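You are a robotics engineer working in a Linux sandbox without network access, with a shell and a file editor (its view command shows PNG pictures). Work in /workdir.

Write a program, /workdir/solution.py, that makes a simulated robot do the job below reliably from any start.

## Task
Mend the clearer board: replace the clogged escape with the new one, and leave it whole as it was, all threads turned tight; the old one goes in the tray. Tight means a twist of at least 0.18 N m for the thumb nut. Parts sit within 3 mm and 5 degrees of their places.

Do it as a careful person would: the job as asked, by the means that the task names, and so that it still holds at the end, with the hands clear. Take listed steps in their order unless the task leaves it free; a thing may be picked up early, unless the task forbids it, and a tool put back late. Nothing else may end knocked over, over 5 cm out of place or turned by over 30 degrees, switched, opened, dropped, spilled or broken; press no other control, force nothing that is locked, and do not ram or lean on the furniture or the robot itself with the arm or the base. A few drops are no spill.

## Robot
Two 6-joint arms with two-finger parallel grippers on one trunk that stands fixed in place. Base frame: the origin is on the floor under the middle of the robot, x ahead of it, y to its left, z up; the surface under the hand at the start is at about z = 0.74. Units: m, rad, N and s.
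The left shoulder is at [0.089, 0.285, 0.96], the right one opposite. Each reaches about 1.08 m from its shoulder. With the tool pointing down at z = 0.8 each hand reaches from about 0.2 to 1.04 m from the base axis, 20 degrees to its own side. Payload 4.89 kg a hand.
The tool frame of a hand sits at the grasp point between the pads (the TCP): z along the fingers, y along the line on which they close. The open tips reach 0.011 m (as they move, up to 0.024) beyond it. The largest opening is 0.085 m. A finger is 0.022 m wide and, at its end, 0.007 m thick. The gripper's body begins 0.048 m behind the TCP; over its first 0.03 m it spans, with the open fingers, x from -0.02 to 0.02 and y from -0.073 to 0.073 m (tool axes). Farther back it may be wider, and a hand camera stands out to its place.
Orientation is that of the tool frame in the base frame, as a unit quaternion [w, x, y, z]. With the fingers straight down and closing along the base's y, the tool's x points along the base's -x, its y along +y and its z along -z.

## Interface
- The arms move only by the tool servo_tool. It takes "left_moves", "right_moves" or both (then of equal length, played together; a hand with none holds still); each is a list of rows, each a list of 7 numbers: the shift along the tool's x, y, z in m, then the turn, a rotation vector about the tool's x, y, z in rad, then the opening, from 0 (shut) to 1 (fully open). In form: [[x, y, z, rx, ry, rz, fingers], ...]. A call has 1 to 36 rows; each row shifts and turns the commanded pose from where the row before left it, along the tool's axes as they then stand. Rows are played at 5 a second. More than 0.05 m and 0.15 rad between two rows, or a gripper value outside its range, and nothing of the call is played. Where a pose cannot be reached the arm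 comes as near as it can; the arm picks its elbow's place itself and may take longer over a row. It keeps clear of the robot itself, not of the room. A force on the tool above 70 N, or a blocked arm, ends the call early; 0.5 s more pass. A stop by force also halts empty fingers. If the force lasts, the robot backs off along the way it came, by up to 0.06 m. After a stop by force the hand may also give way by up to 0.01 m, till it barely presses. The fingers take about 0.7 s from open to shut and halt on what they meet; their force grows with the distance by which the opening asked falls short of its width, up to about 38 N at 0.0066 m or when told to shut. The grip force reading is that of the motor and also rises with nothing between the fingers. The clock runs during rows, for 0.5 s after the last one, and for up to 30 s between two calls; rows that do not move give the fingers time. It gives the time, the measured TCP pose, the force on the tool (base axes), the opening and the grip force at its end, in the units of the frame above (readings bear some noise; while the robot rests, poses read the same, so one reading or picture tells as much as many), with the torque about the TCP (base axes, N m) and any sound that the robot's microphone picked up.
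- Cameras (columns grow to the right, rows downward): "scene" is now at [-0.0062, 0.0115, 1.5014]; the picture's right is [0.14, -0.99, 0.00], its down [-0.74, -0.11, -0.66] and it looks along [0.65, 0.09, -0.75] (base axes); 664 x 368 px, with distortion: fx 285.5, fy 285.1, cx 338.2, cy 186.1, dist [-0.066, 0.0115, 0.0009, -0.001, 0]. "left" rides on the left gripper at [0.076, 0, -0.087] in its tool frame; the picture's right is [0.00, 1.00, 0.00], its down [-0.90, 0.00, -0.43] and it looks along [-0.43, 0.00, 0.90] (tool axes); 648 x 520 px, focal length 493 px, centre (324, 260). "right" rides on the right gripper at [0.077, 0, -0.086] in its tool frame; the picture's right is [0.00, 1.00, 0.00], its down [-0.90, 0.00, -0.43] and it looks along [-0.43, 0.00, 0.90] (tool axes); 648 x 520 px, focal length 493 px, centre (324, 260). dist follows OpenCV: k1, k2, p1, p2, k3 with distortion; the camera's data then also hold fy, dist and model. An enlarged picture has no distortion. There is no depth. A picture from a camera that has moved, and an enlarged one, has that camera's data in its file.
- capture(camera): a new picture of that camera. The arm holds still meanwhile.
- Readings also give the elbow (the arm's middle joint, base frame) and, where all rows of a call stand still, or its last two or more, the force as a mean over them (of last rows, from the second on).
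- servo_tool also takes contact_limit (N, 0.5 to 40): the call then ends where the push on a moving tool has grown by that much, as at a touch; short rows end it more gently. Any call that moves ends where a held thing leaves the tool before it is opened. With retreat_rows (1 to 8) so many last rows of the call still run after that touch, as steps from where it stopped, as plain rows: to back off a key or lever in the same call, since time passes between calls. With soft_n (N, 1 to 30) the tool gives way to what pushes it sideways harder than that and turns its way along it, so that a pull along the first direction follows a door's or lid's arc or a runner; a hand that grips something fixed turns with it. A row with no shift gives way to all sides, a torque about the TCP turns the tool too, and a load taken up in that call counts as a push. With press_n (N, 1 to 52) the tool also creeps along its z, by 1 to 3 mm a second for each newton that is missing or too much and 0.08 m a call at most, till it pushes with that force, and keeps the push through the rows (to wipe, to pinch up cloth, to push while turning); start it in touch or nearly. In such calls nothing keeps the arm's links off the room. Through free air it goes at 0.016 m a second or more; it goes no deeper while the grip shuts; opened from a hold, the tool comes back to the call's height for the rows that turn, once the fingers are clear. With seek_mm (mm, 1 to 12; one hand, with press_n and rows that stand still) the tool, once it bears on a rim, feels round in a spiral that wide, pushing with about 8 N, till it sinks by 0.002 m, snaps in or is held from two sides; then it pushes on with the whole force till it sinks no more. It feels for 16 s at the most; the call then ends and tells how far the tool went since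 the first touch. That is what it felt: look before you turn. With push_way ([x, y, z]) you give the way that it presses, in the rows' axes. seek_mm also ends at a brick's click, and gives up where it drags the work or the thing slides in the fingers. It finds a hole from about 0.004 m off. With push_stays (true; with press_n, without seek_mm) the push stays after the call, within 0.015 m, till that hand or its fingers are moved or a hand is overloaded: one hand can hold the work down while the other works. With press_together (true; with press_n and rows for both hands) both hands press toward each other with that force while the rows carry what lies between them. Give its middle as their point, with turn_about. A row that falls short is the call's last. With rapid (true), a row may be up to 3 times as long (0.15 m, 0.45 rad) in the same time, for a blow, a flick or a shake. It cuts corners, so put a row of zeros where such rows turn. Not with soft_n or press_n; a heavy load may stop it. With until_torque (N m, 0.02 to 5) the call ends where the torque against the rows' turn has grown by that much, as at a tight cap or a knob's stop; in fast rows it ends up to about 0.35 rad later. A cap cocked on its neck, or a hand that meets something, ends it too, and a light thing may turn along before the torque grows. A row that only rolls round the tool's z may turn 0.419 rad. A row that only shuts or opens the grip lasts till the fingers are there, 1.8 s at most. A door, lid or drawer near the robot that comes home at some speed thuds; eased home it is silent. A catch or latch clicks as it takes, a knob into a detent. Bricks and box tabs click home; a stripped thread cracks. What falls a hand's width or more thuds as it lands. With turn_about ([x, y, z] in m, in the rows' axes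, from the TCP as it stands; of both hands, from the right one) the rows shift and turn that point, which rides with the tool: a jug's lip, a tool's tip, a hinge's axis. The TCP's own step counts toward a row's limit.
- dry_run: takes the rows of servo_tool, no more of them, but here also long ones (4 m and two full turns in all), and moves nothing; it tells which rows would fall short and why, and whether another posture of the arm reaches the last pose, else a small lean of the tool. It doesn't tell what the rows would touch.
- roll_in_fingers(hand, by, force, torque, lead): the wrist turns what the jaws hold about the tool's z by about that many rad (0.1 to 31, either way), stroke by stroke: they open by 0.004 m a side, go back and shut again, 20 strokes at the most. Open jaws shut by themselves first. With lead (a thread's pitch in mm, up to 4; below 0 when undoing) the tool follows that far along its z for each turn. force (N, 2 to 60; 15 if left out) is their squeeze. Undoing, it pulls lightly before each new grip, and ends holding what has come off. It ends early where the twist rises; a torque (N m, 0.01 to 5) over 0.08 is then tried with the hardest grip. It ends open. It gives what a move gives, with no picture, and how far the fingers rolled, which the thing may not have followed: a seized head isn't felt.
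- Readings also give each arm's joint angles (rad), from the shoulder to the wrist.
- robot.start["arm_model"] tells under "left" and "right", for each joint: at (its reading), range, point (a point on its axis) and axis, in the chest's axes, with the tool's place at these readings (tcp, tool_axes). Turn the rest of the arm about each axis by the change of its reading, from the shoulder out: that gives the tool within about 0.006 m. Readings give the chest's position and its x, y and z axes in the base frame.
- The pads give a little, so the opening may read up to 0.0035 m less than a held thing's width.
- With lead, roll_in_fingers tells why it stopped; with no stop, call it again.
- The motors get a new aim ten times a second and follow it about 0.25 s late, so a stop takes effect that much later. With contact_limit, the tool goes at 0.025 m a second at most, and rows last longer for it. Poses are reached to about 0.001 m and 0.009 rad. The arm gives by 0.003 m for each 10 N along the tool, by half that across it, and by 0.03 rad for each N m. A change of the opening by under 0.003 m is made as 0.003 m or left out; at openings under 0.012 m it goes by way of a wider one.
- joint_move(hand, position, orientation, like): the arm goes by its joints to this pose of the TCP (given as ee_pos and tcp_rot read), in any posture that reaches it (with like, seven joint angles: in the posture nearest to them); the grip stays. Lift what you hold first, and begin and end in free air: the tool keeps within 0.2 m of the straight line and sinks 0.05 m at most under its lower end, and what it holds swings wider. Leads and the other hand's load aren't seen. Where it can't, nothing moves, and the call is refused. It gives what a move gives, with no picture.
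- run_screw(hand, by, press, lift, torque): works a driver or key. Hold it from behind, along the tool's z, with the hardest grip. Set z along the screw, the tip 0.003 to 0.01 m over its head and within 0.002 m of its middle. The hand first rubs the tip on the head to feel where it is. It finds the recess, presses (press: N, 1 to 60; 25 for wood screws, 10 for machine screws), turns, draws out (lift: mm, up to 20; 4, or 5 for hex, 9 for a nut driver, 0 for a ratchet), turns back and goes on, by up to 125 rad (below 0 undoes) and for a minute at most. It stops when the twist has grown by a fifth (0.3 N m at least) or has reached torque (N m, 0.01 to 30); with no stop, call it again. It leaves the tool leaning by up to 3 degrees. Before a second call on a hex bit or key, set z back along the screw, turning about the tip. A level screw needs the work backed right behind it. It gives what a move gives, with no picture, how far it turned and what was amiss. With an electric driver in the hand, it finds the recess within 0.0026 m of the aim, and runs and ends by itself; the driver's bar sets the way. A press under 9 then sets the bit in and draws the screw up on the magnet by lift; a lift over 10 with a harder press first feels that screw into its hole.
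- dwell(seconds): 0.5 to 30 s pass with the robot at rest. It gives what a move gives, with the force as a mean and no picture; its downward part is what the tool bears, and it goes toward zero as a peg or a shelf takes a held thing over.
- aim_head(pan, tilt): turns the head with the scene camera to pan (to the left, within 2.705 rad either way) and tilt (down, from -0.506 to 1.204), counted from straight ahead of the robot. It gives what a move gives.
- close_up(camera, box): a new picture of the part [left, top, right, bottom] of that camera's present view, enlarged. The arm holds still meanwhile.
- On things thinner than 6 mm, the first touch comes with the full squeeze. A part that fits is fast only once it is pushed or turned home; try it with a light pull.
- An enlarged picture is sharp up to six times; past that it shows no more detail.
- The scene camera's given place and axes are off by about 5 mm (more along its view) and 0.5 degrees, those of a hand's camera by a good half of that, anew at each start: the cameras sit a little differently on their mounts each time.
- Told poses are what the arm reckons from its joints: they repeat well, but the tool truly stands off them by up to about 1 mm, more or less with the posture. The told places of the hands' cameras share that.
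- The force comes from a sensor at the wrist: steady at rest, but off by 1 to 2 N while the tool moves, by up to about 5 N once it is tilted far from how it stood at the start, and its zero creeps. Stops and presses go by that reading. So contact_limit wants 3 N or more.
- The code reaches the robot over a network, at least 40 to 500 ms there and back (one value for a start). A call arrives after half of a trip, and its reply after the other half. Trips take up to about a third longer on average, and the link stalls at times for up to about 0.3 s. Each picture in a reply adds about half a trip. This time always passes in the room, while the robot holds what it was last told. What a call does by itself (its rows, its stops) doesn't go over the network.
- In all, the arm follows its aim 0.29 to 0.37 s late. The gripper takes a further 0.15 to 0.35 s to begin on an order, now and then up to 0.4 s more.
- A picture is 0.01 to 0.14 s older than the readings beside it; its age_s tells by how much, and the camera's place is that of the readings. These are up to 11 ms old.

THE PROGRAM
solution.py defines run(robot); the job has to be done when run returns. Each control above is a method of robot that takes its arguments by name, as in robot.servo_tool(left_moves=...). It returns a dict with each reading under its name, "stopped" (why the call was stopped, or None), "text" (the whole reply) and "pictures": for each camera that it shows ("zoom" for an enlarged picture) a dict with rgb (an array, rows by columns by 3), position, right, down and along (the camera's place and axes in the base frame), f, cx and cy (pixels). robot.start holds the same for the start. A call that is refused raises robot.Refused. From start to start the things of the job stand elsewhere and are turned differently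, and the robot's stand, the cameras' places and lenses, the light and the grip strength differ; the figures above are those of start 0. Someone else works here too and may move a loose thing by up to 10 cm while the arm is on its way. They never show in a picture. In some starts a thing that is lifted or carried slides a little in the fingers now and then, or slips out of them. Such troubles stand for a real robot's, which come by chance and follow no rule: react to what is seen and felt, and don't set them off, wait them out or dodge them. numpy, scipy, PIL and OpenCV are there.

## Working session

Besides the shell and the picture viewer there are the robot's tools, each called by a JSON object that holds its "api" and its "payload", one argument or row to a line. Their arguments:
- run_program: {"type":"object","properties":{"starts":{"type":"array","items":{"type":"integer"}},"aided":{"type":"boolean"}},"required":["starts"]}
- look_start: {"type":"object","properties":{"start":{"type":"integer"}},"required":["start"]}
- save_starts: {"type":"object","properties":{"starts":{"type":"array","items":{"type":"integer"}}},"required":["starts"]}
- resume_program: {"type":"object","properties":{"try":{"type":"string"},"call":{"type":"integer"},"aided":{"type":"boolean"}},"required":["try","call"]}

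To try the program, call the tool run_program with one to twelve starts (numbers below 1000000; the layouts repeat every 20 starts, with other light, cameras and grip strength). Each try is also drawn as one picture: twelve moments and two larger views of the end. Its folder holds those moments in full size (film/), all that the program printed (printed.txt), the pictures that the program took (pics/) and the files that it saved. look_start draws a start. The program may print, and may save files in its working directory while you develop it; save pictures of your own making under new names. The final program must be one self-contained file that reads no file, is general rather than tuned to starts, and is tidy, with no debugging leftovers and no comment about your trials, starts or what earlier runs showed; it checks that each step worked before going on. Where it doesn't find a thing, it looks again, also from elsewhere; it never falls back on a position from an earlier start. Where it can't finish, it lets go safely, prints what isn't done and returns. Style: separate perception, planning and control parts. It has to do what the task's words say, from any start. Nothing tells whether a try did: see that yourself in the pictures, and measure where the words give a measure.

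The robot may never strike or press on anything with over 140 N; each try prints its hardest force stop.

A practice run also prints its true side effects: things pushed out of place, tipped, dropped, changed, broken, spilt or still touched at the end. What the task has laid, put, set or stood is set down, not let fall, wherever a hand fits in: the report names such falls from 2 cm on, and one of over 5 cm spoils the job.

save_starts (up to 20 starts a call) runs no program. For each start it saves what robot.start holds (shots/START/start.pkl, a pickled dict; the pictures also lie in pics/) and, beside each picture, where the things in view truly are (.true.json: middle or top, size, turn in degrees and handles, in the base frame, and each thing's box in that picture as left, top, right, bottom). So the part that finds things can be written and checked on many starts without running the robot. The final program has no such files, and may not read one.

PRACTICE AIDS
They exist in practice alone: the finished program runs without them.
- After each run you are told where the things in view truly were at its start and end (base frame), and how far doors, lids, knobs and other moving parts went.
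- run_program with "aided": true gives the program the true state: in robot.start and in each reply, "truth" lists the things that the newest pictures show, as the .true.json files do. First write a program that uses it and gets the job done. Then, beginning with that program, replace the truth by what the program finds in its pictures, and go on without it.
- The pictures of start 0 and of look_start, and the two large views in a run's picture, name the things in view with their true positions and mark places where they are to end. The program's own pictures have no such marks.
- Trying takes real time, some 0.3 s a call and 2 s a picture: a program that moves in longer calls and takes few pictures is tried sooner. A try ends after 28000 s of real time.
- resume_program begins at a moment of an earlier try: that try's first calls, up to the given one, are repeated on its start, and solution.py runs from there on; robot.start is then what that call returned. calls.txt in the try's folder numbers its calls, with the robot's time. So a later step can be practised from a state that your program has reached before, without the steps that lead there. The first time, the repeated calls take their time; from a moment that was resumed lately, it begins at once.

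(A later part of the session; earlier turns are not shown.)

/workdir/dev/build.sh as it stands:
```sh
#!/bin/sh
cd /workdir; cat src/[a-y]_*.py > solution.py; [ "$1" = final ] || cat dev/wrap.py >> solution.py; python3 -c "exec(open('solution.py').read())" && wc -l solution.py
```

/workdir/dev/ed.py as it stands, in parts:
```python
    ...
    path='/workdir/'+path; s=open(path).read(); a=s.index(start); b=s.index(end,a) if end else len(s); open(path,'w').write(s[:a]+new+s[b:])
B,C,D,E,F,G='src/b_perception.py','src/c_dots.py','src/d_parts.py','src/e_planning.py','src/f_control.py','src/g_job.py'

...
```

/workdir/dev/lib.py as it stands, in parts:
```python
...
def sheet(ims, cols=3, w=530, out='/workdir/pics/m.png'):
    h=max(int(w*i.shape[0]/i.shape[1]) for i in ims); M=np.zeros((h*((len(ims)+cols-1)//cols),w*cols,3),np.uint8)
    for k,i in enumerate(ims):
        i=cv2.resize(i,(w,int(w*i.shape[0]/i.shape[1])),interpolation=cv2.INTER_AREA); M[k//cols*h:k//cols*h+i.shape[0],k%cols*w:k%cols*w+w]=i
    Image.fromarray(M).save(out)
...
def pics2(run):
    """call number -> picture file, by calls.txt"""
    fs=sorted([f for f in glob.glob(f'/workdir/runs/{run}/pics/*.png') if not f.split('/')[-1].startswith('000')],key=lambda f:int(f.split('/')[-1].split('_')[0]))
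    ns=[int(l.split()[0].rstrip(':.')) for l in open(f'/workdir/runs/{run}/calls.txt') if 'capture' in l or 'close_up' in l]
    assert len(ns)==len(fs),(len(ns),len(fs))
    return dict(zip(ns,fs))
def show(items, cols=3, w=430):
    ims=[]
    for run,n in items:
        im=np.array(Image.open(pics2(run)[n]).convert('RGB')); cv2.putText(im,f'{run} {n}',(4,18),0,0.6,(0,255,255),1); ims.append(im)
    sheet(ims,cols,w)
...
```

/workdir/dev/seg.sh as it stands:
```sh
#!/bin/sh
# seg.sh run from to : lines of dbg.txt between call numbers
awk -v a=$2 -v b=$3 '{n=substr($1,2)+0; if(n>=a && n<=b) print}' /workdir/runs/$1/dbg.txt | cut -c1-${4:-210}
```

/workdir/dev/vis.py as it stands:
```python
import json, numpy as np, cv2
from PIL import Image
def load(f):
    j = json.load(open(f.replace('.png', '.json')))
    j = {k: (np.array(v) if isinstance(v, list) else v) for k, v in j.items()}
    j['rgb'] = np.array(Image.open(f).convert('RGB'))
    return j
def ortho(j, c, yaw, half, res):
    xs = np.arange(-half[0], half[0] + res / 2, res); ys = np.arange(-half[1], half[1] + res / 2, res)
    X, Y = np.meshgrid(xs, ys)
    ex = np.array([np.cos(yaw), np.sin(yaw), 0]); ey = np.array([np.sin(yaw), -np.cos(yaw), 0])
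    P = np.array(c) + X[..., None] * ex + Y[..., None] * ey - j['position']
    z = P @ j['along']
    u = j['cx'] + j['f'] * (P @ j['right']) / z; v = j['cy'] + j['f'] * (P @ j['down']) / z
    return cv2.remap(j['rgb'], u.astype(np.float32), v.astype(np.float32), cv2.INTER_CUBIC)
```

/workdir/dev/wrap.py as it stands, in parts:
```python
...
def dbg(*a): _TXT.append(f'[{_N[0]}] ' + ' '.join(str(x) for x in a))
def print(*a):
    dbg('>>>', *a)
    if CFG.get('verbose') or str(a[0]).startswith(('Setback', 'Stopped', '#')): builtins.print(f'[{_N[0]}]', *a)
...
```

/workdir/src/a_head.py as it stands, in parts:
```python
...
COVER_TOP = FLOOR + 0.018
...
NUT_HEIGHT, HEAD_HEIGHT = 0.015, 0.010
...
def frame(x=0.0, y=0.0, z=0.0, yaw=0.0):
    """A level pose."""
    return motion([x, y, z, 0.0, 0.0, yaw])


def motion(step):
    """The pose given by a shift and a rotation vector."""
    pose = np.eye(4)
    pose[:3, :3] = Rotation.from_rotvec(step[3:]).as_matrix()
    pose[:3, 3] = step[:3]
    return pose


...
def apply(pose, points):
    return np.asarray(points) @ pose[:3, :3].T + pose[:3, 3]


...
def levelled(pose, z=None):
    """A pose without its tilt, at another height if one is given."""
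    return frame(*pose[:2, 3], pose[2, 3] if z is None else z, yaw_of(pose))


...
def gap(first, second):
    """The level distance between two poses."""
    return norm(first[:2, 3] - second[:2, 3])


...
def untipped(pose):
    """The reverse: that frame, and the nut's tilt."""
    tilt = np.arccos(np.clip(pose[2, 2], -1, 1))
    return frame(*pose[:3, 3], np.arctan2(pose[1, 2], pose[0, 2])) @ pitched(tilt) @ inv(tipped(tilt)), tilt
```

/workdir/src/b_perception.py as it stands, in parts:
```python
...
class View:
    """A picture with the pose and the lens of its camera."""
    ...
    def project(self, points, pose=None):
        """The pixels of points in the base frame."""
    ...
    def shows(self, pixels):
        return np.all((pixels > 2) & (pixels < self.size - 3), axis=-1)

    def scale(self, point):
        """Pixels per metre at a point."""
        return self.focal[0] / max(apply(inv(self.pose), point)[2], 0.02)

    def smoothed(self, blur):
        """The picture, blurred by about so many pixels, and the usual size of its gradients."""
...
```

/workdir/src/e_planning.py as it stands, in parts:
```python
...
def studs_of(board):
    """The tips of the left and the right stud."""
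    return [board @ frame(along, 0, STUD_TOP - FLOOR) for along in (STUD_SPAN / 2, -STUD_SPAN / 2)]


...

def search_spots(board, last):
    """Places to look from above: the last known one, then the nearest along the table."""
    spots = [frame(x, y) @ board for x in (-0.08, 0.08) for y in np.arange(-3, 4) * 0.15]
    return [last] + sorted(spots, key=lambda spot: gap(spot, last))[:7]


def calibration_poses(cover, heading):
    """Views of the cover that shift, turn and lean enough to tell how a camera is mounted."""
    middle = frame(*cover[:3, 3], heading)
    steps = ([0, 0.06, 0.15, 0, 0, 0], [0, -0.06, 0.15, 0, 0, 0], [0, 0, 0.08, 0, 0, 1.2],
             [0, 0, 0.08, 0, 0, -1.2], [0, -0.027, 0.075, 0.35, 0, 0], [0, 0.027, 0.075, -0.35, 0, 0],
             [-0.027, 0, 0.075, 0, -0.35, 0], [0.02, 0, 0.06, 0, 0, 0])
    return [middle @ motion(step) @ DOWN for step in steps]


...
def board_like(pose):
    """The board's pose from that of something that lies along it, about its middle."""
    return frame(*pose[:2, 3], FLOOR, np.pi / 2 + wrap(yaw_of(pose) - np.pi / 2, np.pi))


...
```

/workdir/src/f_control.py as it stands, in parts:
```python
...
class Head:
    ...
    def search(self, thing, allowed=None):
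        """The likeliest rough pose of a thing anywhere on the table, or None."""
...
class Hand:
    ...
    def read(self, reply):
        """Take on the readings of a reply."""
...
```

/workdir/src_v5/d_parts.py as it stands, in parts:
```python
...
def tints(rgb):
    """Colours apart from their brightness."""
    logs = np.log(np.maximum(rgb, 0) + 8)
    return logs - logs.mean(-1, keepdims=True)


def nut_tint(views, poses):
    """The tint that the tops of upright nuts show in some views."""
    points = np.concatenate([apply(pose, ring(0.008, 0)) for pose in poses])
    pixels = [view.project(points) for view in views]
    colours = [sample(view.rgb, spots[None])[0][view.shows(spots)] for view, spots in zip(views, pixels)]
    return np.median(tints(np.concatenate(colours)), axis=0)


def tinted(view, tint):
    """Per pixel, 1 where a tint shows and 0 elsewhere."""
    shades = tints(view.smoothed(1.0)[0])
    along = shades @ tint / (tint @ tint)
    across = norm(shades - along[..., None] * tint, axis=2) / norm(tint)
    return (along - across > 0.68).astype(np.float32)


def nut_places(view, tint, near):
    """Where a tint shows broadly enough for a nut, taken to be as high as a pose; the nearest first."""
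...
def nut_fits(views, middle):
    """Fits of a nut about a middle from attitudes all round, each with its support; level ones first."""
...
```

```bash
cd /workdir && dev/seg.sh 039_start0 138 200 180
```

```text
[138]    l t294 1 rows  [592.5 233.7 781.4] j7 0.37 F [0.0, -0.3, -0.4] Tz 0.02 w 0.0256 38.3  
[138] grasp ('left nut', 'in board', '(114.4 50.8 14.3 | 0.0 tilt 0.0)', array([ 0.1 , -0.2 ,  0.51]))
[139]    l t297 9 rows {'contact_limit': 5.0} [592.6 233.5 819.6] j7 0.372 F [0.6, 0.0, -1.1] Tz 0.01 w 0.0256 37.8  
[139] >>> drop
[140]    l t300 10 rows  [640.8 170.2 824.7] j7 0.527 F [0.6, 1.9, -0.1] Tz 0.14 w 0.0256 37.8  
[140] >>> # drop
[141]    l t302 1 rows  [640.8 170.2 824.7] j7 0.527 F [0.9, 1.8, 0.5] Tz 0.11 w 0.0376 0.1  
[142]    l t304 5 rows  [640.8 170.2 824.7] j7 0.527 F [0.8, 1.6, 0.3] Tz 0.1 w 0.0376 0.1  
[142] >>> pick
[143]    l t306 1 rows  [640.8 170.2 824.7] j7 0.527 F [0.4, 2.0, 0.3] Tz 0.16 w 0.0408 0.1  
[144]    l t309 13 rows  [687.4 141.9 852.2] j7 0.49 F [-0.4, 0.5, -0.6] Tz 0.01 w 0.0408 0.0  
[145]    TRUE [('thumb n', 0.684, -0.063, 0.767, -66.0, 90)]
[145]   sight cover 1 (673.2 137.1 772.0 | 105.6 tilt 0.0) -> (673.2 137.1 772.0 | 105.7 tilt 0.0) []
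[146]    l t312 8 rows  [634.6 217.7 889.6] j7 0.386 F [0.1, -0.4, -0.1] Tz 0.04 w 0.0408 0.0  
[148]    l t315 7 rows  [609.  210.  964.7] j7 0.412 F [-0.2, -0.1, -0.4] Tz 0.02 w 0.0408 0.0  
[150]    l t319 12 rows  [641.  428.5 889.3] j7 0.826 F [0.3, -0.4, -0.8] Tz 0.03 w 0.0408 0.1  
[152]    l t322 8 rows  [728.7 381.  889.5] j7 0.93 F [0.1, -0.1, -0.5] Tz 0.02 w 0.0408 0.0  
[153] between None
[154]    l t326 8 rows  [629.3 455.6 889.8] j7 0.773 F [0.7, -0.2, -0.3] Tz 0.02 w 0.0408 0.0  
[156]    l t329 8 rows  [717.2 408.  889.1] j7 0.885 F [0.0, -0.1, -0.5] Tz 0.02 w 0.0408 0.0  
[157] between None
[158]    l t333 16 rows  [567.2 181.3 965.4] j7 0.473 F [-0.2, 0.0, -0.4] Tz 0.03 w 0.0408 0.1  
[160]    l t338 16 rows  [708.8 424.8 889.4] j7 -0.738 F [0.3, 0.1, -0.3] Tz 0.03 w 0.0408 0.2  
[162]    l t341 8 rows  [659.  337.7 889.6] j7 -0.611 F [0.3, -0.3, 0.4] Tz 0.02 w 0.0408 0.1  
[163] between None
[164]    l t344 8 rows  [698.6 451.4 889.3] j7 -0.784 F [0.1, -0.4, -0.9] Tz 0.03 w 0.0408 0.1  
[166]    l t348 8 rows  [647.8 364.5 889.4] j7 -0.667 F [0.0, 0.0, -0.1] Tz 0.01 w 0.0408 0.0  
[167] between None
[168]    l t352 12 rows  [726.2 181.5 964. ] j7 0.426 F [0.4, -0.1, -0.5] Tz 0.02 w 0.0408 0.1  
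[169] >>> Setback: the left nut is nowhere to be seen
[170]    l t355 9 rows  [ 618.5  121.4 1044. ] j7 0.55 F [0.5, 0.1, 0.3] Tz 0.0 w 0.0408 0.0  
[171]   sight board 1 (673.2 137.1 764.0 | 105.7 tilt 0.0) -> (672.6 137.2 764.0 | 105.6 tilt 0.0) [[0.94, 0.82, 0.81]]
[172]    l t359 11 rows  [687.2 141.2 852.2] j7 0.492 F [0.2, 0.1, 0.1] Tz 0.04 w 0.0408 0.0  
[173]   sight cover 1 (672.6 137.2 772.0 | 105.6 tilt 0.0) -> (673.0 137.1 772.0 | 105.6 tilt 0.0) []
[174]    l t362 8 rows  [633.7 217.3 889.9] j7 0.389 F [0.7, -0.5, -0.5] Tz 0.02 w 0.0408 0.0  
[176]    l t365 7 rows  [608.2 210.2 964.4] j7 0.407 F [0.0, 0.2, -0.3] Tz 0.0 w 0.0408 0.0  
[178]    l t369 12 rows  [641.1 429.  889.5] j7 0.827 F [0.4, -0.8, -0.5] Tz 0.03 w 0.0408 0.0  
[180]    l t372 8 rows  [728.3 381.1 889.5] j7 0.932 F [0.2, 0.1, -0.3] Tz 0.02 w 0.0408 0.2  
[181] between None
[182]    l t376 8 rows  [630.  457.8 889.3] j7 0.771 F [0.3, -0.8, -0.8] Tz 0.02 w 0.0408 0.1  
[184]    l t379 8 rows  [718.4 410.  889.2] j7 0.885 F [-0.5, 0.1, -0.4] Tz 0.04 w 0.0408 0.0  
[185] between None
[186]    l t384 16 rows  [565.8 182.1 964.7] j7 0.469 F [-0.1, 0.3, -0.1] Tz 0.01 w 0.0408 0.0  
[188]    l t388 16 rows  [707.8 423.3 889.2] j7 -0.738 F [0.3, 0.1, 0.1] Tz 0.03 w 0.0408 0.1  
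[190]    l t391 8 rows  [656.9 336.5 889.7] j7 -0.611 F [0.4, 0.3, -0.1] Tz 0.04 w 0.0408 0.1  
[191] between None
[192]    l t394 8 rows  [697.9 452.4 889.4] j7 -0.794 F [0.3, 0.0, -0.2] Tz 0.03 w 0.0408 0.0  
[194]    l t398 8 rows  [647.2 365.7 889.8] j7 -0.663 F [0.6, -0.3, -1.0] Tz 0.01 w 0.0408 0.0  
[195] between None
[196]    l t402 12 rows  [726.7 181.8 964.5] j7 0.426 F [0.5, -0.1, 0.0] Tz 0.02 w 0.0408 0.1  
[197] >>> Setback: the left nut is nowhere to be seen
[198]    l t405 9 rows  [ 618.6  122.4 1044.6] j7 0.548 F [0.0, -0.4, 0.1] Tz 0.03 w 0.0408 0.0  
[199]   sight board 1 (673.0 137.1 764.0 | 105.6 tilt 0.0) -> (672.8 136.9 764.0 | 105.6 tilt 0.0) [[0.94, 0.8, 0.79]]
[200]    l t409 11 rows  [687.3 141.3 852.8] j7 0.494 F [0.3, 0.0, -0.2] Tz 0.03 w 0.0408 0.1  
```

View /workdir/runs/039_start0/film.png

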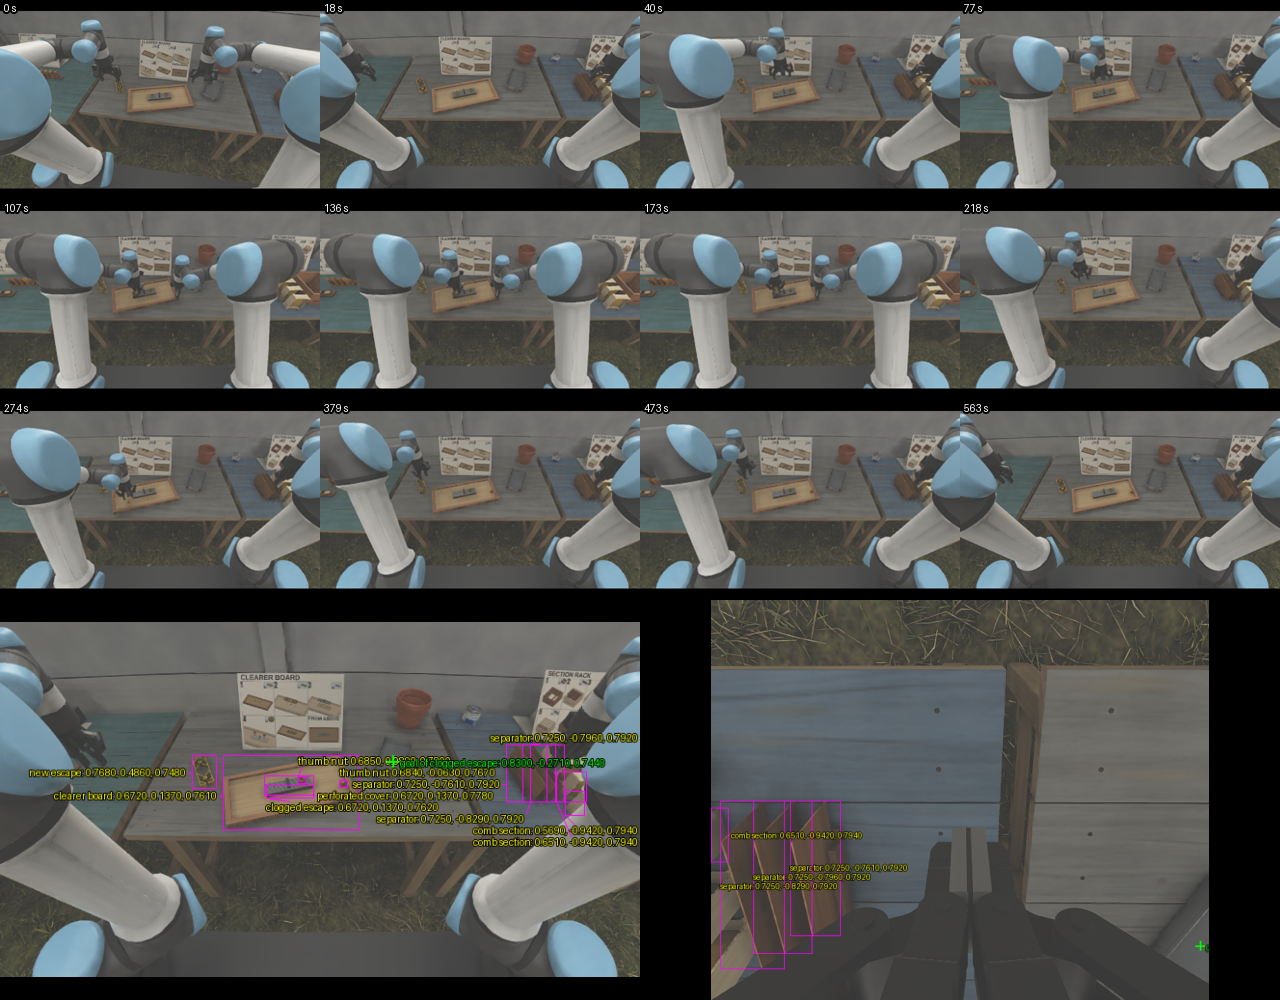

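```bash
cd /workdir && python3 - <<'EOF'
p='src/e_planning.py'
s=open(p).read()
old=s[s.index('def search_spots'):s.index('def calibration_poses')]
new='''def search_spots(board, last):
    """Places to look from above: the last known one, then those round it and all over the board."""
    spots = [frame(x, y) @ board for x in (-0.08, 0.08) for y in np.arange(-3, 4) * 0.15]
    near = [spot for spot in spots if min(gap(spot, last), gap(spot, board)) < 0.28]
    return [last] + sorted(near, key=lambda spot: gap(spot, last))


'''
open(p,'w').write(s.replace(old,new))
EOF
echo '{"mode":"nutdrop","n":5,"seed":11,"attempts":4}' > dev/cfg.json && dev/build.sh
```

```text
1798 solution.py
```

{"api": "run_program", "payload": {
  "starts": [0,4,10,18],
  "aided": true
}}

```text
start 0: the program ran to its end; ended at 1134 s after 580 calls; force stops 0; side effects: none; picture: runs/040_start0/film.png
truly, at the start (base frame, m): clearer board middle [0.672, 0.137, 0.761], turned -74.0 degrees; new escape middle [0.768, 0.486, 0.748], turned 28.0 degrees; perforated cover middle [0.672, 0.137, 0.778], turned -74.0 degrees; thumb nut middle [0.659, 0.185, 0.78], turned -74.0 degrees; thumb nut middle [0.685, 0.089, 0.78], turned -74.0 degrees; clogged escape middle [0.672, 0.137, 0.762], turned -74.0 degrees; tray top [0.83, -0.271, 0.744], turned -110.0 degrees; tray middle [0.83, -0.271, 0.756], turned -110.0 degrees
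truly, at the end (base frame, m): clearer board middle [0.672, 0.137, 0.761], turned -74.0 degrees; new escape middle [0.768, 0.486, 0.748], turned 28.0 degrees; perforated cover middle [0.672, 0.137, 0.778], turned -74.0 degrees; thumb nut middle [0.686, 0.229, 0.765], turned 120.0 degrees; thumb nut middle [0.686, 0.089, 0.78], turned -74.0 degrees; clogged escape middle [0.672, 0.137, 0.762], turned -74.0 degrees; tray top [0.83, -0.271, 0.744], turned -110.0 degrees; separator middle [0.725, -0.761, 0.792], turned 0.0 degrees; separator middle [0.725, -0.796, 0.792], turned 0.0 degrees; separator middle [0.725, -0.829, 0.792], turned 0.0 degrees; comb section middle [0.651, -0.942, 0.794], turned -87.0 degrees
[97] # drop
[159] # drop
[176] # drop
[221] # drop
[238] # drop
[331] Setback: the left nut is nowhere to be seen
[411] Setback: the left nut is nowhere to be seen
[495] Setback: the left nut is nowhere to be seen
[579] Setback: the left nut is nowhere to be seen
[579] Stopped, as there were too many setbacks. Not done: pick, aside, tightening the left nut, undo, undo.

start 4: the program ran to its end; ended at 678 s after 371 calls; force stops 0; side effects: none; picture: runs/040_start4/film.png
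truly, at the start (base frame, m): clearer board middle [0.624, 0.041, 0.761], turned -86.0 degrees; new escape middle [0.681, 0.405, 0.748], turned 8.0 degrees; perforated cover middle [0.624, 0.041, 0.778], turned -86.0 degrees; thumb nut middle [0.62, 0.091, 0.78], turned -86.0 degrees; thumb nut middle [0.627, -0.009, 0.78], turned -86.0 degrees; clogged escape middle [0.624, 0.041, 0.762], turned -86.0 degrees; tray top [0.526, -0.325, 0.744], turned -104.0 degrees; tray middle [0.526, -0.325, 0.756], turned -104.0 degrees
truly, at the end (base frame, m): clearer board middle [0.624, 0.041, 0.761], turned -86.0 degrees; new escape middle [0.681, 0.405, 0.748], turned 8.0 degrees; perforated cover middle [0.624, 0.041, 0.778], turned -86.0 degrees; thumb nut middle [0.621, 0.091, 0.78], turned -55.0 degrees; thumb nut middle [0.628, -0.009, 0.78], turned -38.0 degrees; clogged escape middle [0.624, 0.041, 0.762], turned -86.0 degrees; tray top [0.526, -0.325, 0.744], turned -104.0 degrees; separator middle [0.625, -0.811, 0.792], turned 0.0 degrees; separator middle [0.625, -0.846, 0.792], turned 0.0 degrees; separator middle [0.625, -0.879, 0.792], turned 0.0 degrees; tray middle [0.526, -0.325, 0.756], turned -104.0 degrees
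[97] # drop
[114] # drop
[131] # drop
[150] Setback: the left nut is not between the fingers as it should be
[212] # drop
[229] # drop
[343] # breakaway left nut [21, 21, 16, 10, 6, 6, 5, 3, 4, 2, 3, 3, 2, 2]
[370] # breakaway right nut [18, 15, 9, 4, 6, 5, 2, -1, 1, 1, 0, 0, 2, 1]

start 10: the program ran to its end; ended at 835 s after 452 calls; force stops 0; side effects: none; picture: runs/040_start10/film.png
truly, at the start (base frame, m): clearer board middle [0.544, 0.019, 0.761], turned -84.0 degrees; new escape middle [0.57, 0.343, 0.748], turned 149.0 degrees; perforated cover middle [0.544, 0.019, 0.778], turned -84.0 degrees; thumb nut middle [0.539, 0.069, 0.78], turned -84.0 degrees; thumb nut middle [0.548, -0.031, 0.78], turned -84.0 degrees; clogged escape middle [0.544, 0.019, 0.762], turned -84.0 degrees; tray top [0.56, -0.33, 0.744], turned -103.0 degrees; tray middle [0.56, -0.33, 0.756], turned -103.0 degrees
truly, at the end (base frame, m): clearer board middle [0.543, 0.02, 0.761], turned -84.0 degrees; new escape middle [0.57, 0.343, 0.748], turned 149.0 degrees; perforated cover middle [0.543, 0.02, 0.778], turned -84.0 degrees; thumb nut middle [0.538, 0.069, 0.78], turned -173.0 degrees; thumb nut middle [0.548, -0.03, 0.78], turned -35.0 degrees; clogged escape middle [0.543, 0.019, 0.762], turned -84.0 degrees; tray top [0.56, -0.33, 0.744], turned -103.0 degrees; separator middle [0.625, -0.811, 0.792], turned 0.0 degrees; separator middle [0.625, -0.846, 0.792], turned 0.0 degrees; separator middle [0.625, -0.879, 0.792], turned 0.0 degrees; tray middle [0.56, -0.33, 0.756], turned -103.0 degrees
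[139] # drop
[156] # drop
[187] # drop
[249] # drop
[311] # drop
[424] # breakaway left nut [22, 15, 13, 5, 6, 5, 3, 2, 3, 4, 3, 3, 3, 3]
[451] # breakaway right nut [14, 15, 11, 8, 7, 6, 4, 3, 2, 2, 2, 2, 2, 2]

start 18: the program ran to its end; ended at 725 s after 371 calls; force stops 0; side effects: none; picture: runs/040_start18/film.png
truly, at the start (base frame, m): clearer board middle [0.551, 0.016, 0.761], turned -83.0 degrees; new escape middle [0.62, 0.378, 0.748], turned -71.0 degrees; perforated cover middle [0.551, 0.016, 0.778], turned -83.0 degrees; thumb nut middle [0.545, 0.066, 0.78], turned -83.0 degrees; thumb nut middle [0.557, -0.033, 0.78], turned -83.0 degrees; clogged escape middle [0.551, 0.016, 0.762], turned -83.0 degrees; tray top [0.568, -0.323, 0.744], turned -90.0 degrees; leaflet middle [0.896, 0.107, 0.873], turned -78.0 degrees; tray middle [0.568, -0.323, 0.756], turned -90.0 degrees
truly, at the end (base frame, m): clearer board middle [0.551, 0.017, 0.761], turned -83.0 degrees; new escape middle [0.62, 0.378, 0.748], turned -71.0 degrees; perforated cover middle [0.551, 0.017, 0.778], turned -83.0 degrees; thumb nut middle [0.545, 0.066, 0.78], turned -51.0 degrees; thumb nut middle [0.557, -0.033, 0.78], turned -34.0 degrees; clogged escape middle [0.551, 0.017, 0.762], turned -83.0 degrees; tray top [0.568, -0.323, 0.744], turned -90.0 degrees; separator middle [0.575, -0.811, 0.792], turned 0.0 degrees; separator middle [0.575, -0.846, 0.792], turned 0.0 degrees; separator middle [0.575, -0.879, 0.792], turned 0.0 degrees; tray middle [0.568, -0.323, 0.756], turned -90.0 degrees
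[89] # drop
[106] # drop
[123] # drop
[185] # drop
[202] # drop
[343] # breakaway left nut [20, 18, 18, 16, 10, 1, 7, 6, 1, 3, 3, 3, 3, 3]
[370] # breakaway right nut [15, 4, 11, 7, 3, 4, 5, 3, 0, -2, 2, 2, 1, 1]
```

```bash
cd /workdir && dev/seg.sh 040_start0 236 335 150 | grep -v " rows " ; cat dev/lib.py; ls runs/040_start0/pics | sed -n '95,135p' | tr '\n' ' '
```

```text
[236] grasp ('left nut', 'in board', '(37.6 39.6 14.5 | 0.0 tilt 0.0)', array([-0.02, -0.15,  1.04]))
[237] >>> drop
[238] >>> # drop
[240] >>> pick
[243]    TRUE [('thumb n', 0.686, 0.229, 0.765, 120.0, 42)]
[243]   sight cover 1 (673.7 137.0 772.0 | 105.6 tilt 0.0) -> (673.8 137.4 772.0 | 105.6 tilt 0.0) []
[249] between None
[253] between None
[257] between None
[263] between None
[267] between None
[271] between None
[277] between None
[281] between None
[285] between None
[291] between None
[299] between None
[303] between None
[307] between None
[315] between None
[319] between None
[323] between None
[331] between None
[331] >>> Setback: the left nut is nowhere to be seen
[333]   sight board 1 (673.8 137.4 764.0 | 105.6 tilt 0.0) -> (673.2 137.4 764.0 | 105.6 tilt 0.0) [[0.94, 0.79, 0.79]]
[335]   sight cover 1 (673.2 137.4 772.0 | 105.6 tilt 0.0) -> (674.1 137.1 772.0 | 105.6 tilt 0.0) []
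import sys, glob, json, time
sys.path.insert(0,'/workdir/dev')
from vis import load
from PIL import Image, ImageDraw
for f in sorted(glob.glob('/workdir/src/[a-y]_*.py')): exec(compile(open(f).read(), f, 'exec'))
np.set_printoptions(precision=4, suppress=True, linewidth=170)
def truths(s):
    T={}
    for f in glob.glob(f'/workdir/shots/{s%20}/pics/*.true.json'):
        for t in json.load(open(f))['things']:
            if 'centre' in t: T.setdefault(t['name'],t)
    return T
def draw(view, fits, up=1, crop=None, text=''):
    im=cv2.resize(view.rgb.astype(np.uint8),None,fx=up,fy=up,interpolation=cv2.INTER_CUBIC)
    for o,p in fits:
        for u,v in (view.project(apply(p,o.points))+.5)*up-.5:
            if abs(u)<1e4 and abs(v)<1e4: cv2.circle(im,(int(round(u*16)),int(round(v*16))),12,(255,0,0),-1,cv2.LINE_AA,4)
    cv2.putText(im,text,(4,14),0,0.5,(0,255,255),1)
    return im
def sheet(ims, cols=3, w=530, out='/workdir/pics/m.png'):
    h=max(int(w*i.shape[0]/i.shape[1]) for i in ims); M=np.zeros((h*((len(ims)+cols-1)//cols),w*cols,3),np.uint8)
    for k,i in enumerate(ims):
        i=cv2.resize(i,(w,int(w*i.shape[0]/i.shape[1])),interpolation=cv2.INTER_AREA); M[k//cols*h:k//cols*h+i.shape[0],k%cols*w:k%cols*w+w]=i
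    Image.fromarray(M).save(out)
import pickle
def replay(run, outline=None):
    """yield (n, view, plane, reach, result, truth) for the finds of a run"""
    L=pickle.load(open(f'/workdir/runs/{run}/log.pkl','rb')); calls={e[0]:e for e in L if e[1]!='find'}
    F=pics(run)
    for n,name,kw,r in L:
        if name=='find' and (outline is None or kw['outline']==outline):
            v=View(load(F[n])); v.pose=kw['pose']; v.file=F[n]
            yield n,v,kw,r,calls[n][3].get('truth')
def pics(run):
    L=pickle.load(open(f'/workdir/runs/{run}/log.pkl','rb'))
    fs=sorted([f for f in glob.glob(f'/workdir/runs/{run}/pics/*.png') if not f.split('/')[-1].startswith('000')],key=lambda f:int(f.split('/')[-1].split('_')[0]))
    ns=[e[0] for e in L if e[1] in('capture','close_up')]
    assert len(ns)==len(fs),(len(ns),len(fs))
    return dict(zip(ns,fs))
def pics2(run):
    """call number -> picture file, by calls.txt"""
    fs=sorted([f for f in glob.glob(f'/workdir/runs/{run}/pics/*.png') if not f.split('/')[-1].startswith('000')],key=lambda f:int(f.split('/')[-1].split('_')[0]))
    ns=[int(l.split()[0].rstrip(':.')) for l in open(f'/workdir/runs/{run}/calls.txt') if 'capture' in l or 'close_up' in l]
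    assert len(ns)==len(fs),(len(ns),len(fs))
    return dict(zip(ns,fs))
def show(items, cols=3, w=430):
    ims=[]
    for run,n in items:
        im=np.array(Image.open(pics2(run)[n]).convert('RGB')); cv2.putText(im,f'{run} {n}',(4,18),0,0.6,(0,255,255),1); ims.append(im)
    sheet(ims,cols,w)
import re
def from_dbg(run, outline):
    """(n, view, plane, logged line) reconstructed from dbg.txt (left hand only)"""
    F=pics2(run); mount=np.eye(4); err=0
    for l in open(f'/workdir/runs/{run}/dbg.txt'):
        n=int(l[1:l.index(']')]) if l[0]=='[' else 0
        m=re.search(r'\] (?:mount|MOUNT) \d+ \[(.*?)\] \(\S+ \S+ (\S+)',l)
        if m: mount=motion(np.array(m[1].split(),float)/1e3); err=float(m[2])/1e3-COVER_TOP
        m=re.search(r'find '+outline+r' \((\S+) (\S+) (\S+) \| (\S+)',l)
        if m:
            p=load(F[n]); p['position']=np.array(p['position'])-[0,0,err]
            yield n,View(p,mount),frame(*[float(m[i])/1e3 for i in (1,2,3)],np.radians(float(m[4]))),l
221_left.json 221_left.png 223_zoom.json 223_zoom.png 225_zoom.json 225_zoom.png 237_left.json 237_left.png 239_zoom.json 239_zoom.png 241_zoom.json 241_zoom.png 252_left.json 252_left.png 254_zoom.json 254_zoom.png 256_zoom.json 256_zoom.png 268_left.json 268_left.png 270_left.json 270_left.png 273_zoom.json 273_zoom.png 275_zoom.json 275_zoom.png 286_left.json 286_left.png 289_left.json 289_left.png 291_zoom.json 291_zoom.png 293_zoom.json 293_zoom.png 295_zoom.json 295_zoom.png 297_zoom.json 297_zoom.png 299_zoom.json 299_zoom.png 301_zoom.json 
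```

```bash
cd /workdir && python3 - <<'EOF'
exec(open('dev/lib.py').read())
show([('040_start0',n) for n in (245,247,249,259,261,263,273,275,277)],3,430)
EOF
```

```text
(no output)
```

View /workdir/pics/m.png

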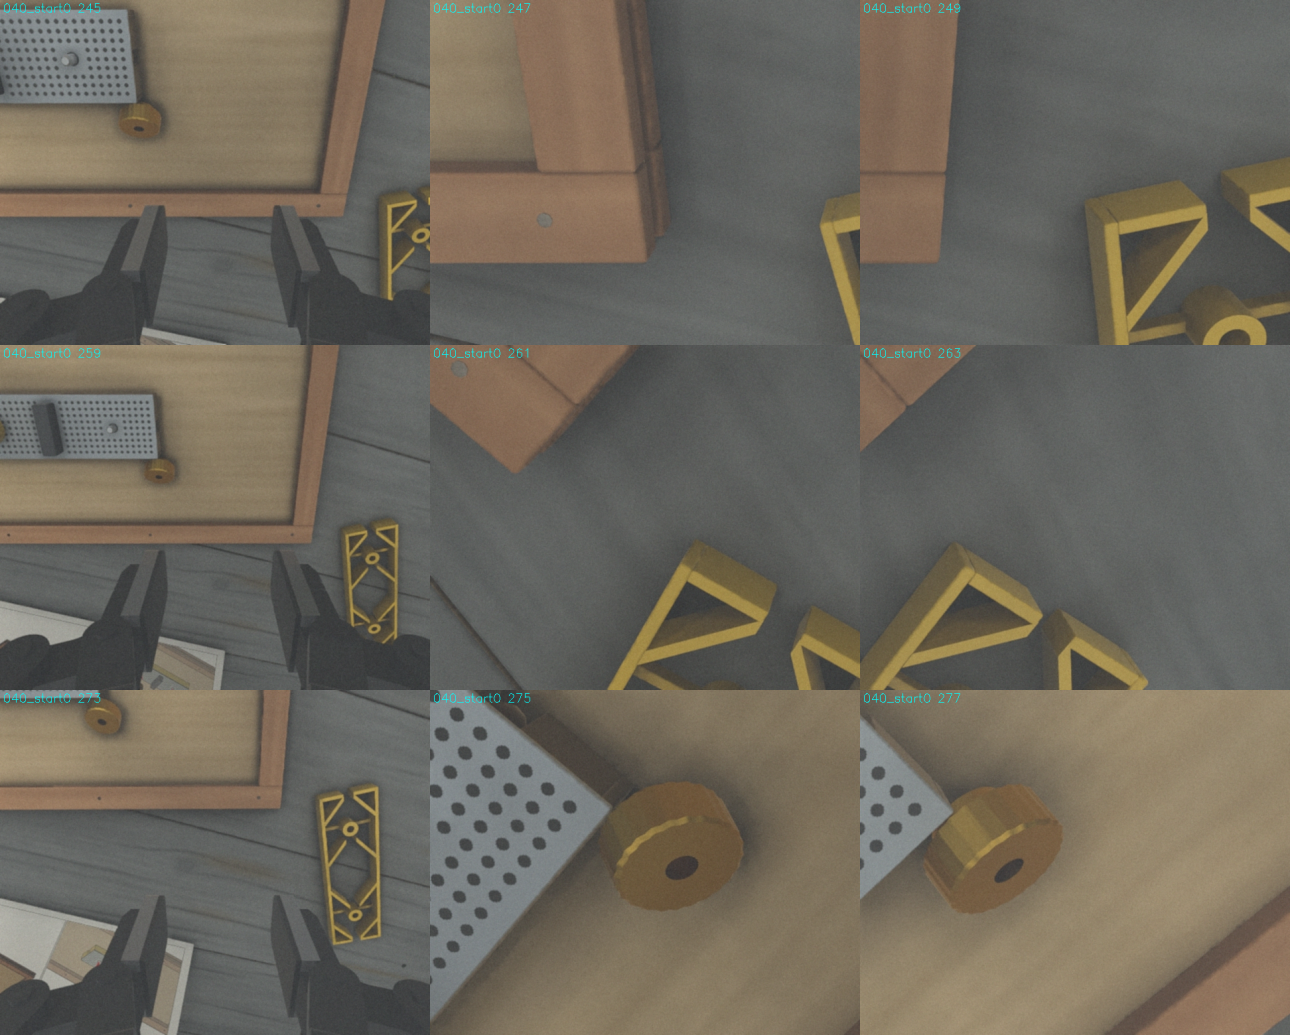

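```bash
cd /workdir && cat > /tmp/t1.py <<'EOF'
exec(open('/workdir/dev/lib.py').read())
run='040_start0'
F=pics2(run)
txt=open(f'/workdir/runs/{run}/dbg.txt').read()
m=re.search(r'\[(\d+)\] MOUNT \d+ \[(.*?)\] \((\S+) (\S+) (\S+) \| (\S+)',txt); n0=int(m[1])
mount=motion(np.array(m[2].split(),float)/1e3); err=float(m[5])/1e3-COVER_TOP
cover=frame(float(m[3])/1e3,float(m[4])/1e3,COVER_TOP,np.radians(float(m[6])))
def V(n):
    p=load(F[n]); p['position']=np.array(p['position'])-[0,0,err]; return View(p,mount)
cal=[n for n in F if n<=n0][-8:]
board=board_like(cover); nuts=[levelled(s,COVER_TOP+NUT_HEIGHT) for s in studs_of(board)]
tint=nut_tint([V(n) for n in cal],nuts); print('tint',tint,norm(tint))
ims=[]
for n in (245,259,273,275,277):
    v=V(n); sh=tints(v.smoothed(1.0)[0]); along=sh@tint/(tint@tint); across=norm(sh-along[...,None]*tint,axis=2)/norm(tint)
    sc=along-across
    ims.append(v.rgb.astype(np.uint8)); ims.append(cv2.applyColorMap(np.clip(sc*255,0,255).astype(np.uint8),cv2.COLORMAP_JET)[...,::-1].copy()); ims.append(np.dstack([(tinted(v,tint)*255).astype(np.uint8)]*3))
    u=v.project(np.array([0.686,0.229,0.765])).astype(int); r=int(0.008*v.scale(np.array([0.686,0.229,0.765])))
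    print(n,u,np.percentile(sc[max(0,u[1]-r):u[1]+r,u[0]-r:u[0]+r],[10,25,50,75,90]), np.percentile(along[max(0,u[1]-r):u[1]+r,u[0]-r:u[0]+r],[10,50,90]), [p[:3,3] for p in nut_places(v,tint,frame(0.686,0.229,0.765))])
sheet(ims,6,260)
views=[V(275),V(277)]
for pose,s in sorted(nut_fits(views,np.array([0.686,0.229,0.767])),key=lambda q:-q[1])[:5]: print(s,untipped(pose)[0][:3,3],np.degrees(untipped(pose)[1]))
EOF
python3 /tmp/t1.py; ls dev
```

```text
tint [ 0.2644  0.1077 -0.3717] 0.4686851
245 [212 175] [0.5326 0.5898 0.6771 0.7507 0.825 ] [0.6214 0.765  0.8708] [array([0.6839, 0.2297, 0.765 ]), array([0.7021, 0.4248, 0.765 ]), array([0.72  , 0.4568, 0.765 ])]
259 [240 185] [0.4922 0.5919 0.6833 0.7713 0.8462] [0.5662 0.7648 0.8899] [array([0.685 , 0.2287, 0.765 ]), array([0.7017, 0.4278, 0.765 ]), array([0.7164, 0.4307, 0.765 ]), array([0.6876, 0.453 , 0.765 ]), array([0.7211, 0.4555, 0.765 ]), array([0.7511, 0.4505, 0.765 ]), array([0.6999, 0.4647, 0.765 ]), array([0.793 , 0.4733, 0.765 ]), array([0.7756, 0.5053, 0.765 ]), array([0.8024, 0.4992, 0.765 ])]
273 [156  33] [0.5132 0.6285 0.6778 0.7269 0.8604] [0.5789 0.7754 0.9129] [array([0.6887, 0.2248, 0.765 ]), array([0.7073, 0.4283, 0.765 ]), array([0.7231, 0.457 , 0.765 ]), array([0.7793, 0.5066, 0.765 ]), array([0.8358, 0.4988, 0.765 ]), array([0.8201, 0.5283, 0.765 ])]
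275 [350 217] [0.5717 0.6362 0.6821 0.7164 0.821 ] [0.6312 0.7841 0.8852] [array([0.6878, 0.2281, 0.765 ])]
277 [188 222] [0.5038 0.5965 0.6896 0.8323 0.9144] [0.5809 0.7703 0.9266] [array([0.6842, 0.2289, 0.765 ])]
0.8090909090909091 [0.6894 0.2293 0.7682] 42.75040357633971
0.7818181818181819 [0.6894 0.2293 0.7681] 42.76468200001965
0.6458333333333334 [0.6892 0.2293 0.7682] 39.13351712505978
0.6428571428571429 [0.6892 0.2293 0.7682] 39.19233578840523
0.23170731707317074 [0.6868 0.2315 0.7722] 90.95574322617549
base.py
build.sh
cfg.json
dots.py
e1.py
e10.py
e2.py
e3.py
e4.py
e5.py
e6.py
e7.py
e8.py
e9.py
ed.py
falls.sh
lib.py
mont.py
mounts.pkl
nutgeo.py
seg.sh
side.py
side2.py
steep.py
steep2.py
t1.py
t2.py
t2b.py
t3.py
t4.py
t5.py
t6.py
t7.py
t_col.py
t_g2.py
t_gate.py
t_nb.py
t_nb2.py
t_nb3.py
t_nut.py
t_nut2.py
t_nut3.py
t_tint.py
t_tint2.py
t_tq.py
tight.py
vis.py
wrap.py
```

View /workdir/pics/m.png

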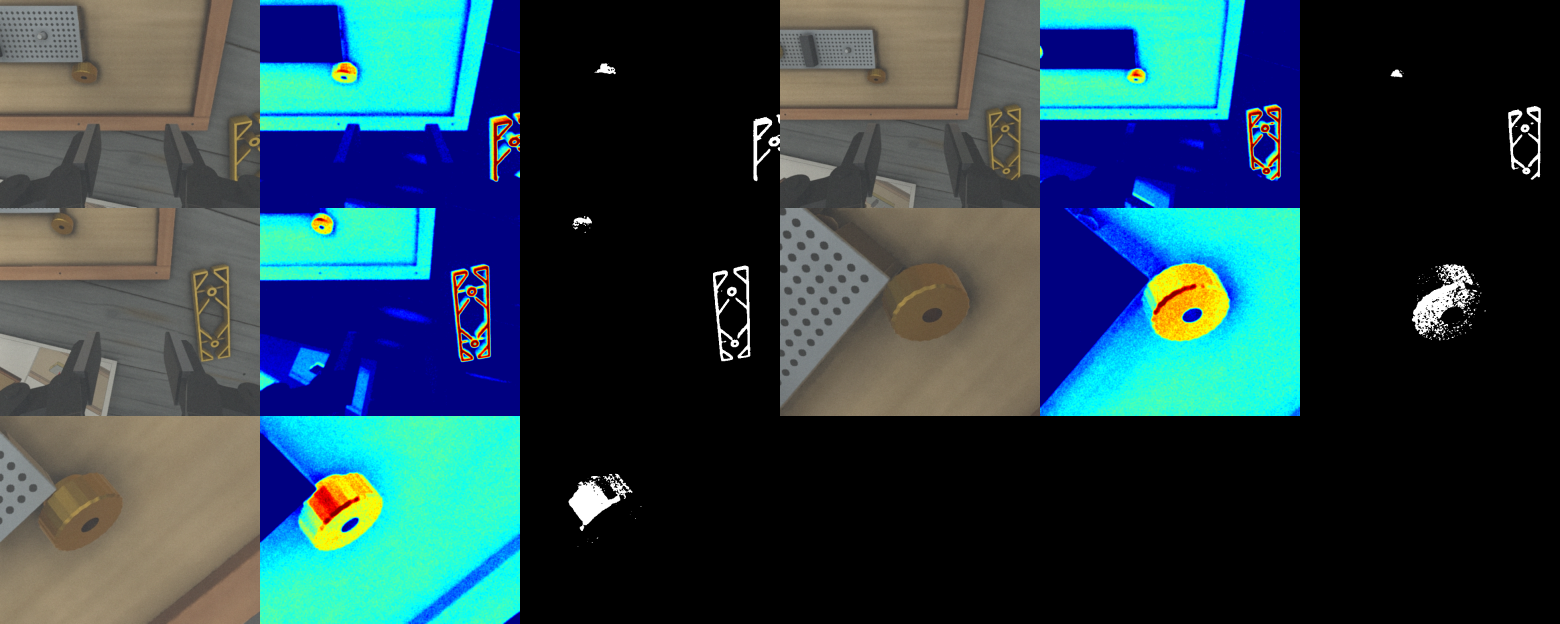

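```bash
cd /workdir && cat dev/t_tint2.py | head -40; ls runs | wc -l; grep -l "# drop" runs/*/dbg.txt | tr '\n' ' '; nproc
```

```text
__name__='x'; exec(open('dev/t_tint.py').read()); ims=[]
for run in ('015_start2','016_start19','016_start13'):
    L,F,caps,tint=run_tint(run); k=0
    for n,v,kw,r,tr in replay(run,'NUT_EDGES'):
        if v.file.endswith('left.png') and k<4:
            k+=1; im=tints(v.smoothed(1.0)); al=im@tint/(tint@tint); ac=norm(im-al[...,None]*tint,axis=2)/norm(tint)
            o=v.rgb.astype(np.uint8).copy(); m=(al-ac>0.68).astype(np.uint8); cv2.drawContours(o,cv2.findContours(m,cv2.RETR_LIST,cv2.CHAIN_APPROX_NONE)[0],-1,(255,0,255),1); ims.append(o[:340,100:560])
sheet(ims,4,380)
135
runs/018_start15/dbg.txt runs/018_start6/dbg.txt runs/018_start7/dbg.txt runs/018_start9/dbg.txt runs/019_start15/dbg.txt runs/019_start3/dbg.txt runs/019_start6/dbg.txt runs/019_start9/dbg.txt runs/020_start15/dbg.txt runs/020_start3/dbg.txt runs/020_start9/dbg.txt runs/039_start0/dbg.txt runs/039_start12/dbg.txt runs/039_start17/dbg.txt runs/039_start5/dbg.txt runs/040_start0/dbg.txt runs/040_start10/dbg.txt runs/040_start18/dbg.txt runs/040_start4/dbg.txt 2
```

```bash
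cd /workdir && cat > dev/t_lvl.py <<'EOF'
exec(open('/workdir/dev/lib.py').read())
def setup(run):
    F=pics2(run); txt=open(f'/workdir/runs/{run}/dbg.txt').read()
    ms=[m for m in re.finditer(r'\[(\d+)\] MOUNT \d+ \[(.*?)\] \((\S+) (\S+) (\S+) \| (\S+)',txt) if F.get(int(m[1]),'').endswith('left.png')]
    m=ms[-1]; n0=int(m[1]); mount=motion(np.array(m[2].split(),float)/1e3); err=float(m[5])/1e3-COVER_TOP
    cover=frame(float(m[3])/1e3,float(m[4])/1e3,COVER_TOP,np.radians(float(m[6])))
    def V(n):
        p=load(F[n]); p['position']=np.array(p['position'])-[0,0,err]; return View(p,mount)
    cal=[n for n in F if n<=n0][-8:]
    board=board_like(cover); nuts=[levelled(s,COVER_TOP+NUT_HEIGHT) for s in studs_of(board)]
    tint=nut_tint([V(n) for n in cal],nuts)
    found=[(int(m[1]),np.array([float(m[i]) for i in (2,3,4)])/1e3,float(m[5])) for m in re.finditer(r"\[(\d+)\] between \('\((\S+) (\S+) (\S+) \|.*?TILT (\d+)",txt)]
    return F,V,tint,board,found,cal
def likeness(v,tint):
    sh=tints(v.smoothed(1.0)[0]); along=sh@tint/(tint@tint); return along-norm(sh-along[...,None]*tint,axis=2)/norm(tint)
def level(v,tint,p):
    side=min(int(0.014*v.scale(p))|1,255)
    return cv2.medianBlur(np.clip(likeness(v,tint)*200,0,255).astype(np.uint8),side)/200
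if __name__=='__main__':
  for run in sys.argv[1:]:
    try: F,V,tint,board,found,cal=setup(run)
    except Exception as e: continue
    wood=[];nut=[];up=[]
    for n in cal[:2]:
        v=V(n); L=level(v,tint,board[:3,3]); pts=apply(board,[[x,y,0] for x in np.arange(-0.2,0.2,0.005) for y in np.r_[np.arange(-0.11,-0.03,0.005),np.arange(0.035,0.11,0.005)]])
        px=v.project(pts); px=px[v.shows(px)].astype(int); wood.append(L[px[:,1],px[:,0]])
    wood=np.concatenate(wood)
    for n,p,t in found:
        p=p-[0,0,0.003]
        for k in (n-4,n-2,n):
            if k in F:
                v=V(k); u=v.project(p)
                if not v.shows(u): continue
                u=u.astype(int); r=int(0.008*v.scale(p)); L=level(v,tint,p); (nut if t>20 else up).append(L[max(0,u[1]-r):u[1]+r,max(0,u[0]-r):u[0]+r].max())
    print(run,'tint %.2f'%norm(tint),'wood med %.2f max %.2f'%(np.median(wood),wood.max()),'tipped',np.round(np.sort(nut)[:3],2),len(nut),'upright',np.round(np.sort(up)[:1],2),flush=True)
EOF
timeout 560 python3 dev/t_lvl.py $(ls runs | grep -E "^(018|019|020|038|039|040|037|036|035)")
```

```text
035_start1 tint 0.54 wood med 0.41 max 0.44 tipped [] 0 upright [0.94]
035_start14 tint 0.58 wood med 0.42 max 0.46 tipped [] 0 upright [0.98]
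035_start3 tint 0.62 wood med 0.34 max 0.37 tipped [] 0 upright [0.91]
035_start6 tint 0.63 wood med 0.42 max 0.45 tipped [] 0 upright [1.03]
036_start11 tint 0.64 wood med 0.47 max 0.49 tipped [] 0 upright [0.94]
036_start14 tint 0.58 wood med 0.42 max 0.46 tipped [] 0 upright [0.98]
036_start19 tint 0.59 wood med 0.34 max 0.38 tipped [] 0 upright [0.93]
036_start8 tint 0.49 wood med 0.35 max 0.39 tipped [] 0 upright [1.03]
037_start11 tint 0.64 wood med 0.47 max 0.49 tipped [] 0 upright [0.94]
037_start14 tint 0.58 wood med 0.42 max 0.46 tipped [] 0 upright [0.98]
037_start3 tint 0.61 wood med 0.34 max 0.37 tipped [] 0 upright [0.9]
037_start7 tint 0.60 wood med 0.48 max 0.52 tipped [] 0 upright [1.01]
038_start13 tint 0.55 wood med 0.41 max 0.45 tipped [0.94 0.98 0.99] 14 upright [0.93]
038_start16 tint 0.57 wood med 0.41 max 0.44 tipped [] 0 upright [0.93]
038_start2 tint 0.57 wood med 0.42 max 0.46 tipped [] 0 upright [1.02]
038_start9 tint 0.62 wood med 0.45 max 0.48 tipped [] 0 upright [1.03]
039_start0 tint 0.47 wood med 0.42 max 0.46 tipped [] 0 upright [1.03]
039_start12 tint 0.49 wood med 0.44 max 0.47 tipped [0.94 0.94 0.96] 27 upright [0.9]
039_start17 tint 0.69 wood med 0.45 max 0.47 tipped [0.75 0.82 0.82] 21 upright [0.84]
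039_start5 tint 0.60 wood med 0.41 max 0.44 tipped [0.94 0.96 0.97] 9 upright [0.9]
040_start0 tint 0.47 wood med 0.42 max 0.47 tipped [0.96 0.98 0.98] 15 upright [1.04]
040_start10 tint 0.64 wood med 0.40 max 0.42 tipped [0.78 0.85 0.85] 18 upright [0.72]
040_start18 tint 0.62 wood med 0.38 max 0.41 tipped [0.72 0.74 0.76] 15 upright [0.8]
040_start4 tint 0.58 wood med 0.40 max 0.42 tipped [0.96 0.98 1.  ] 12 upright [1.03]
```

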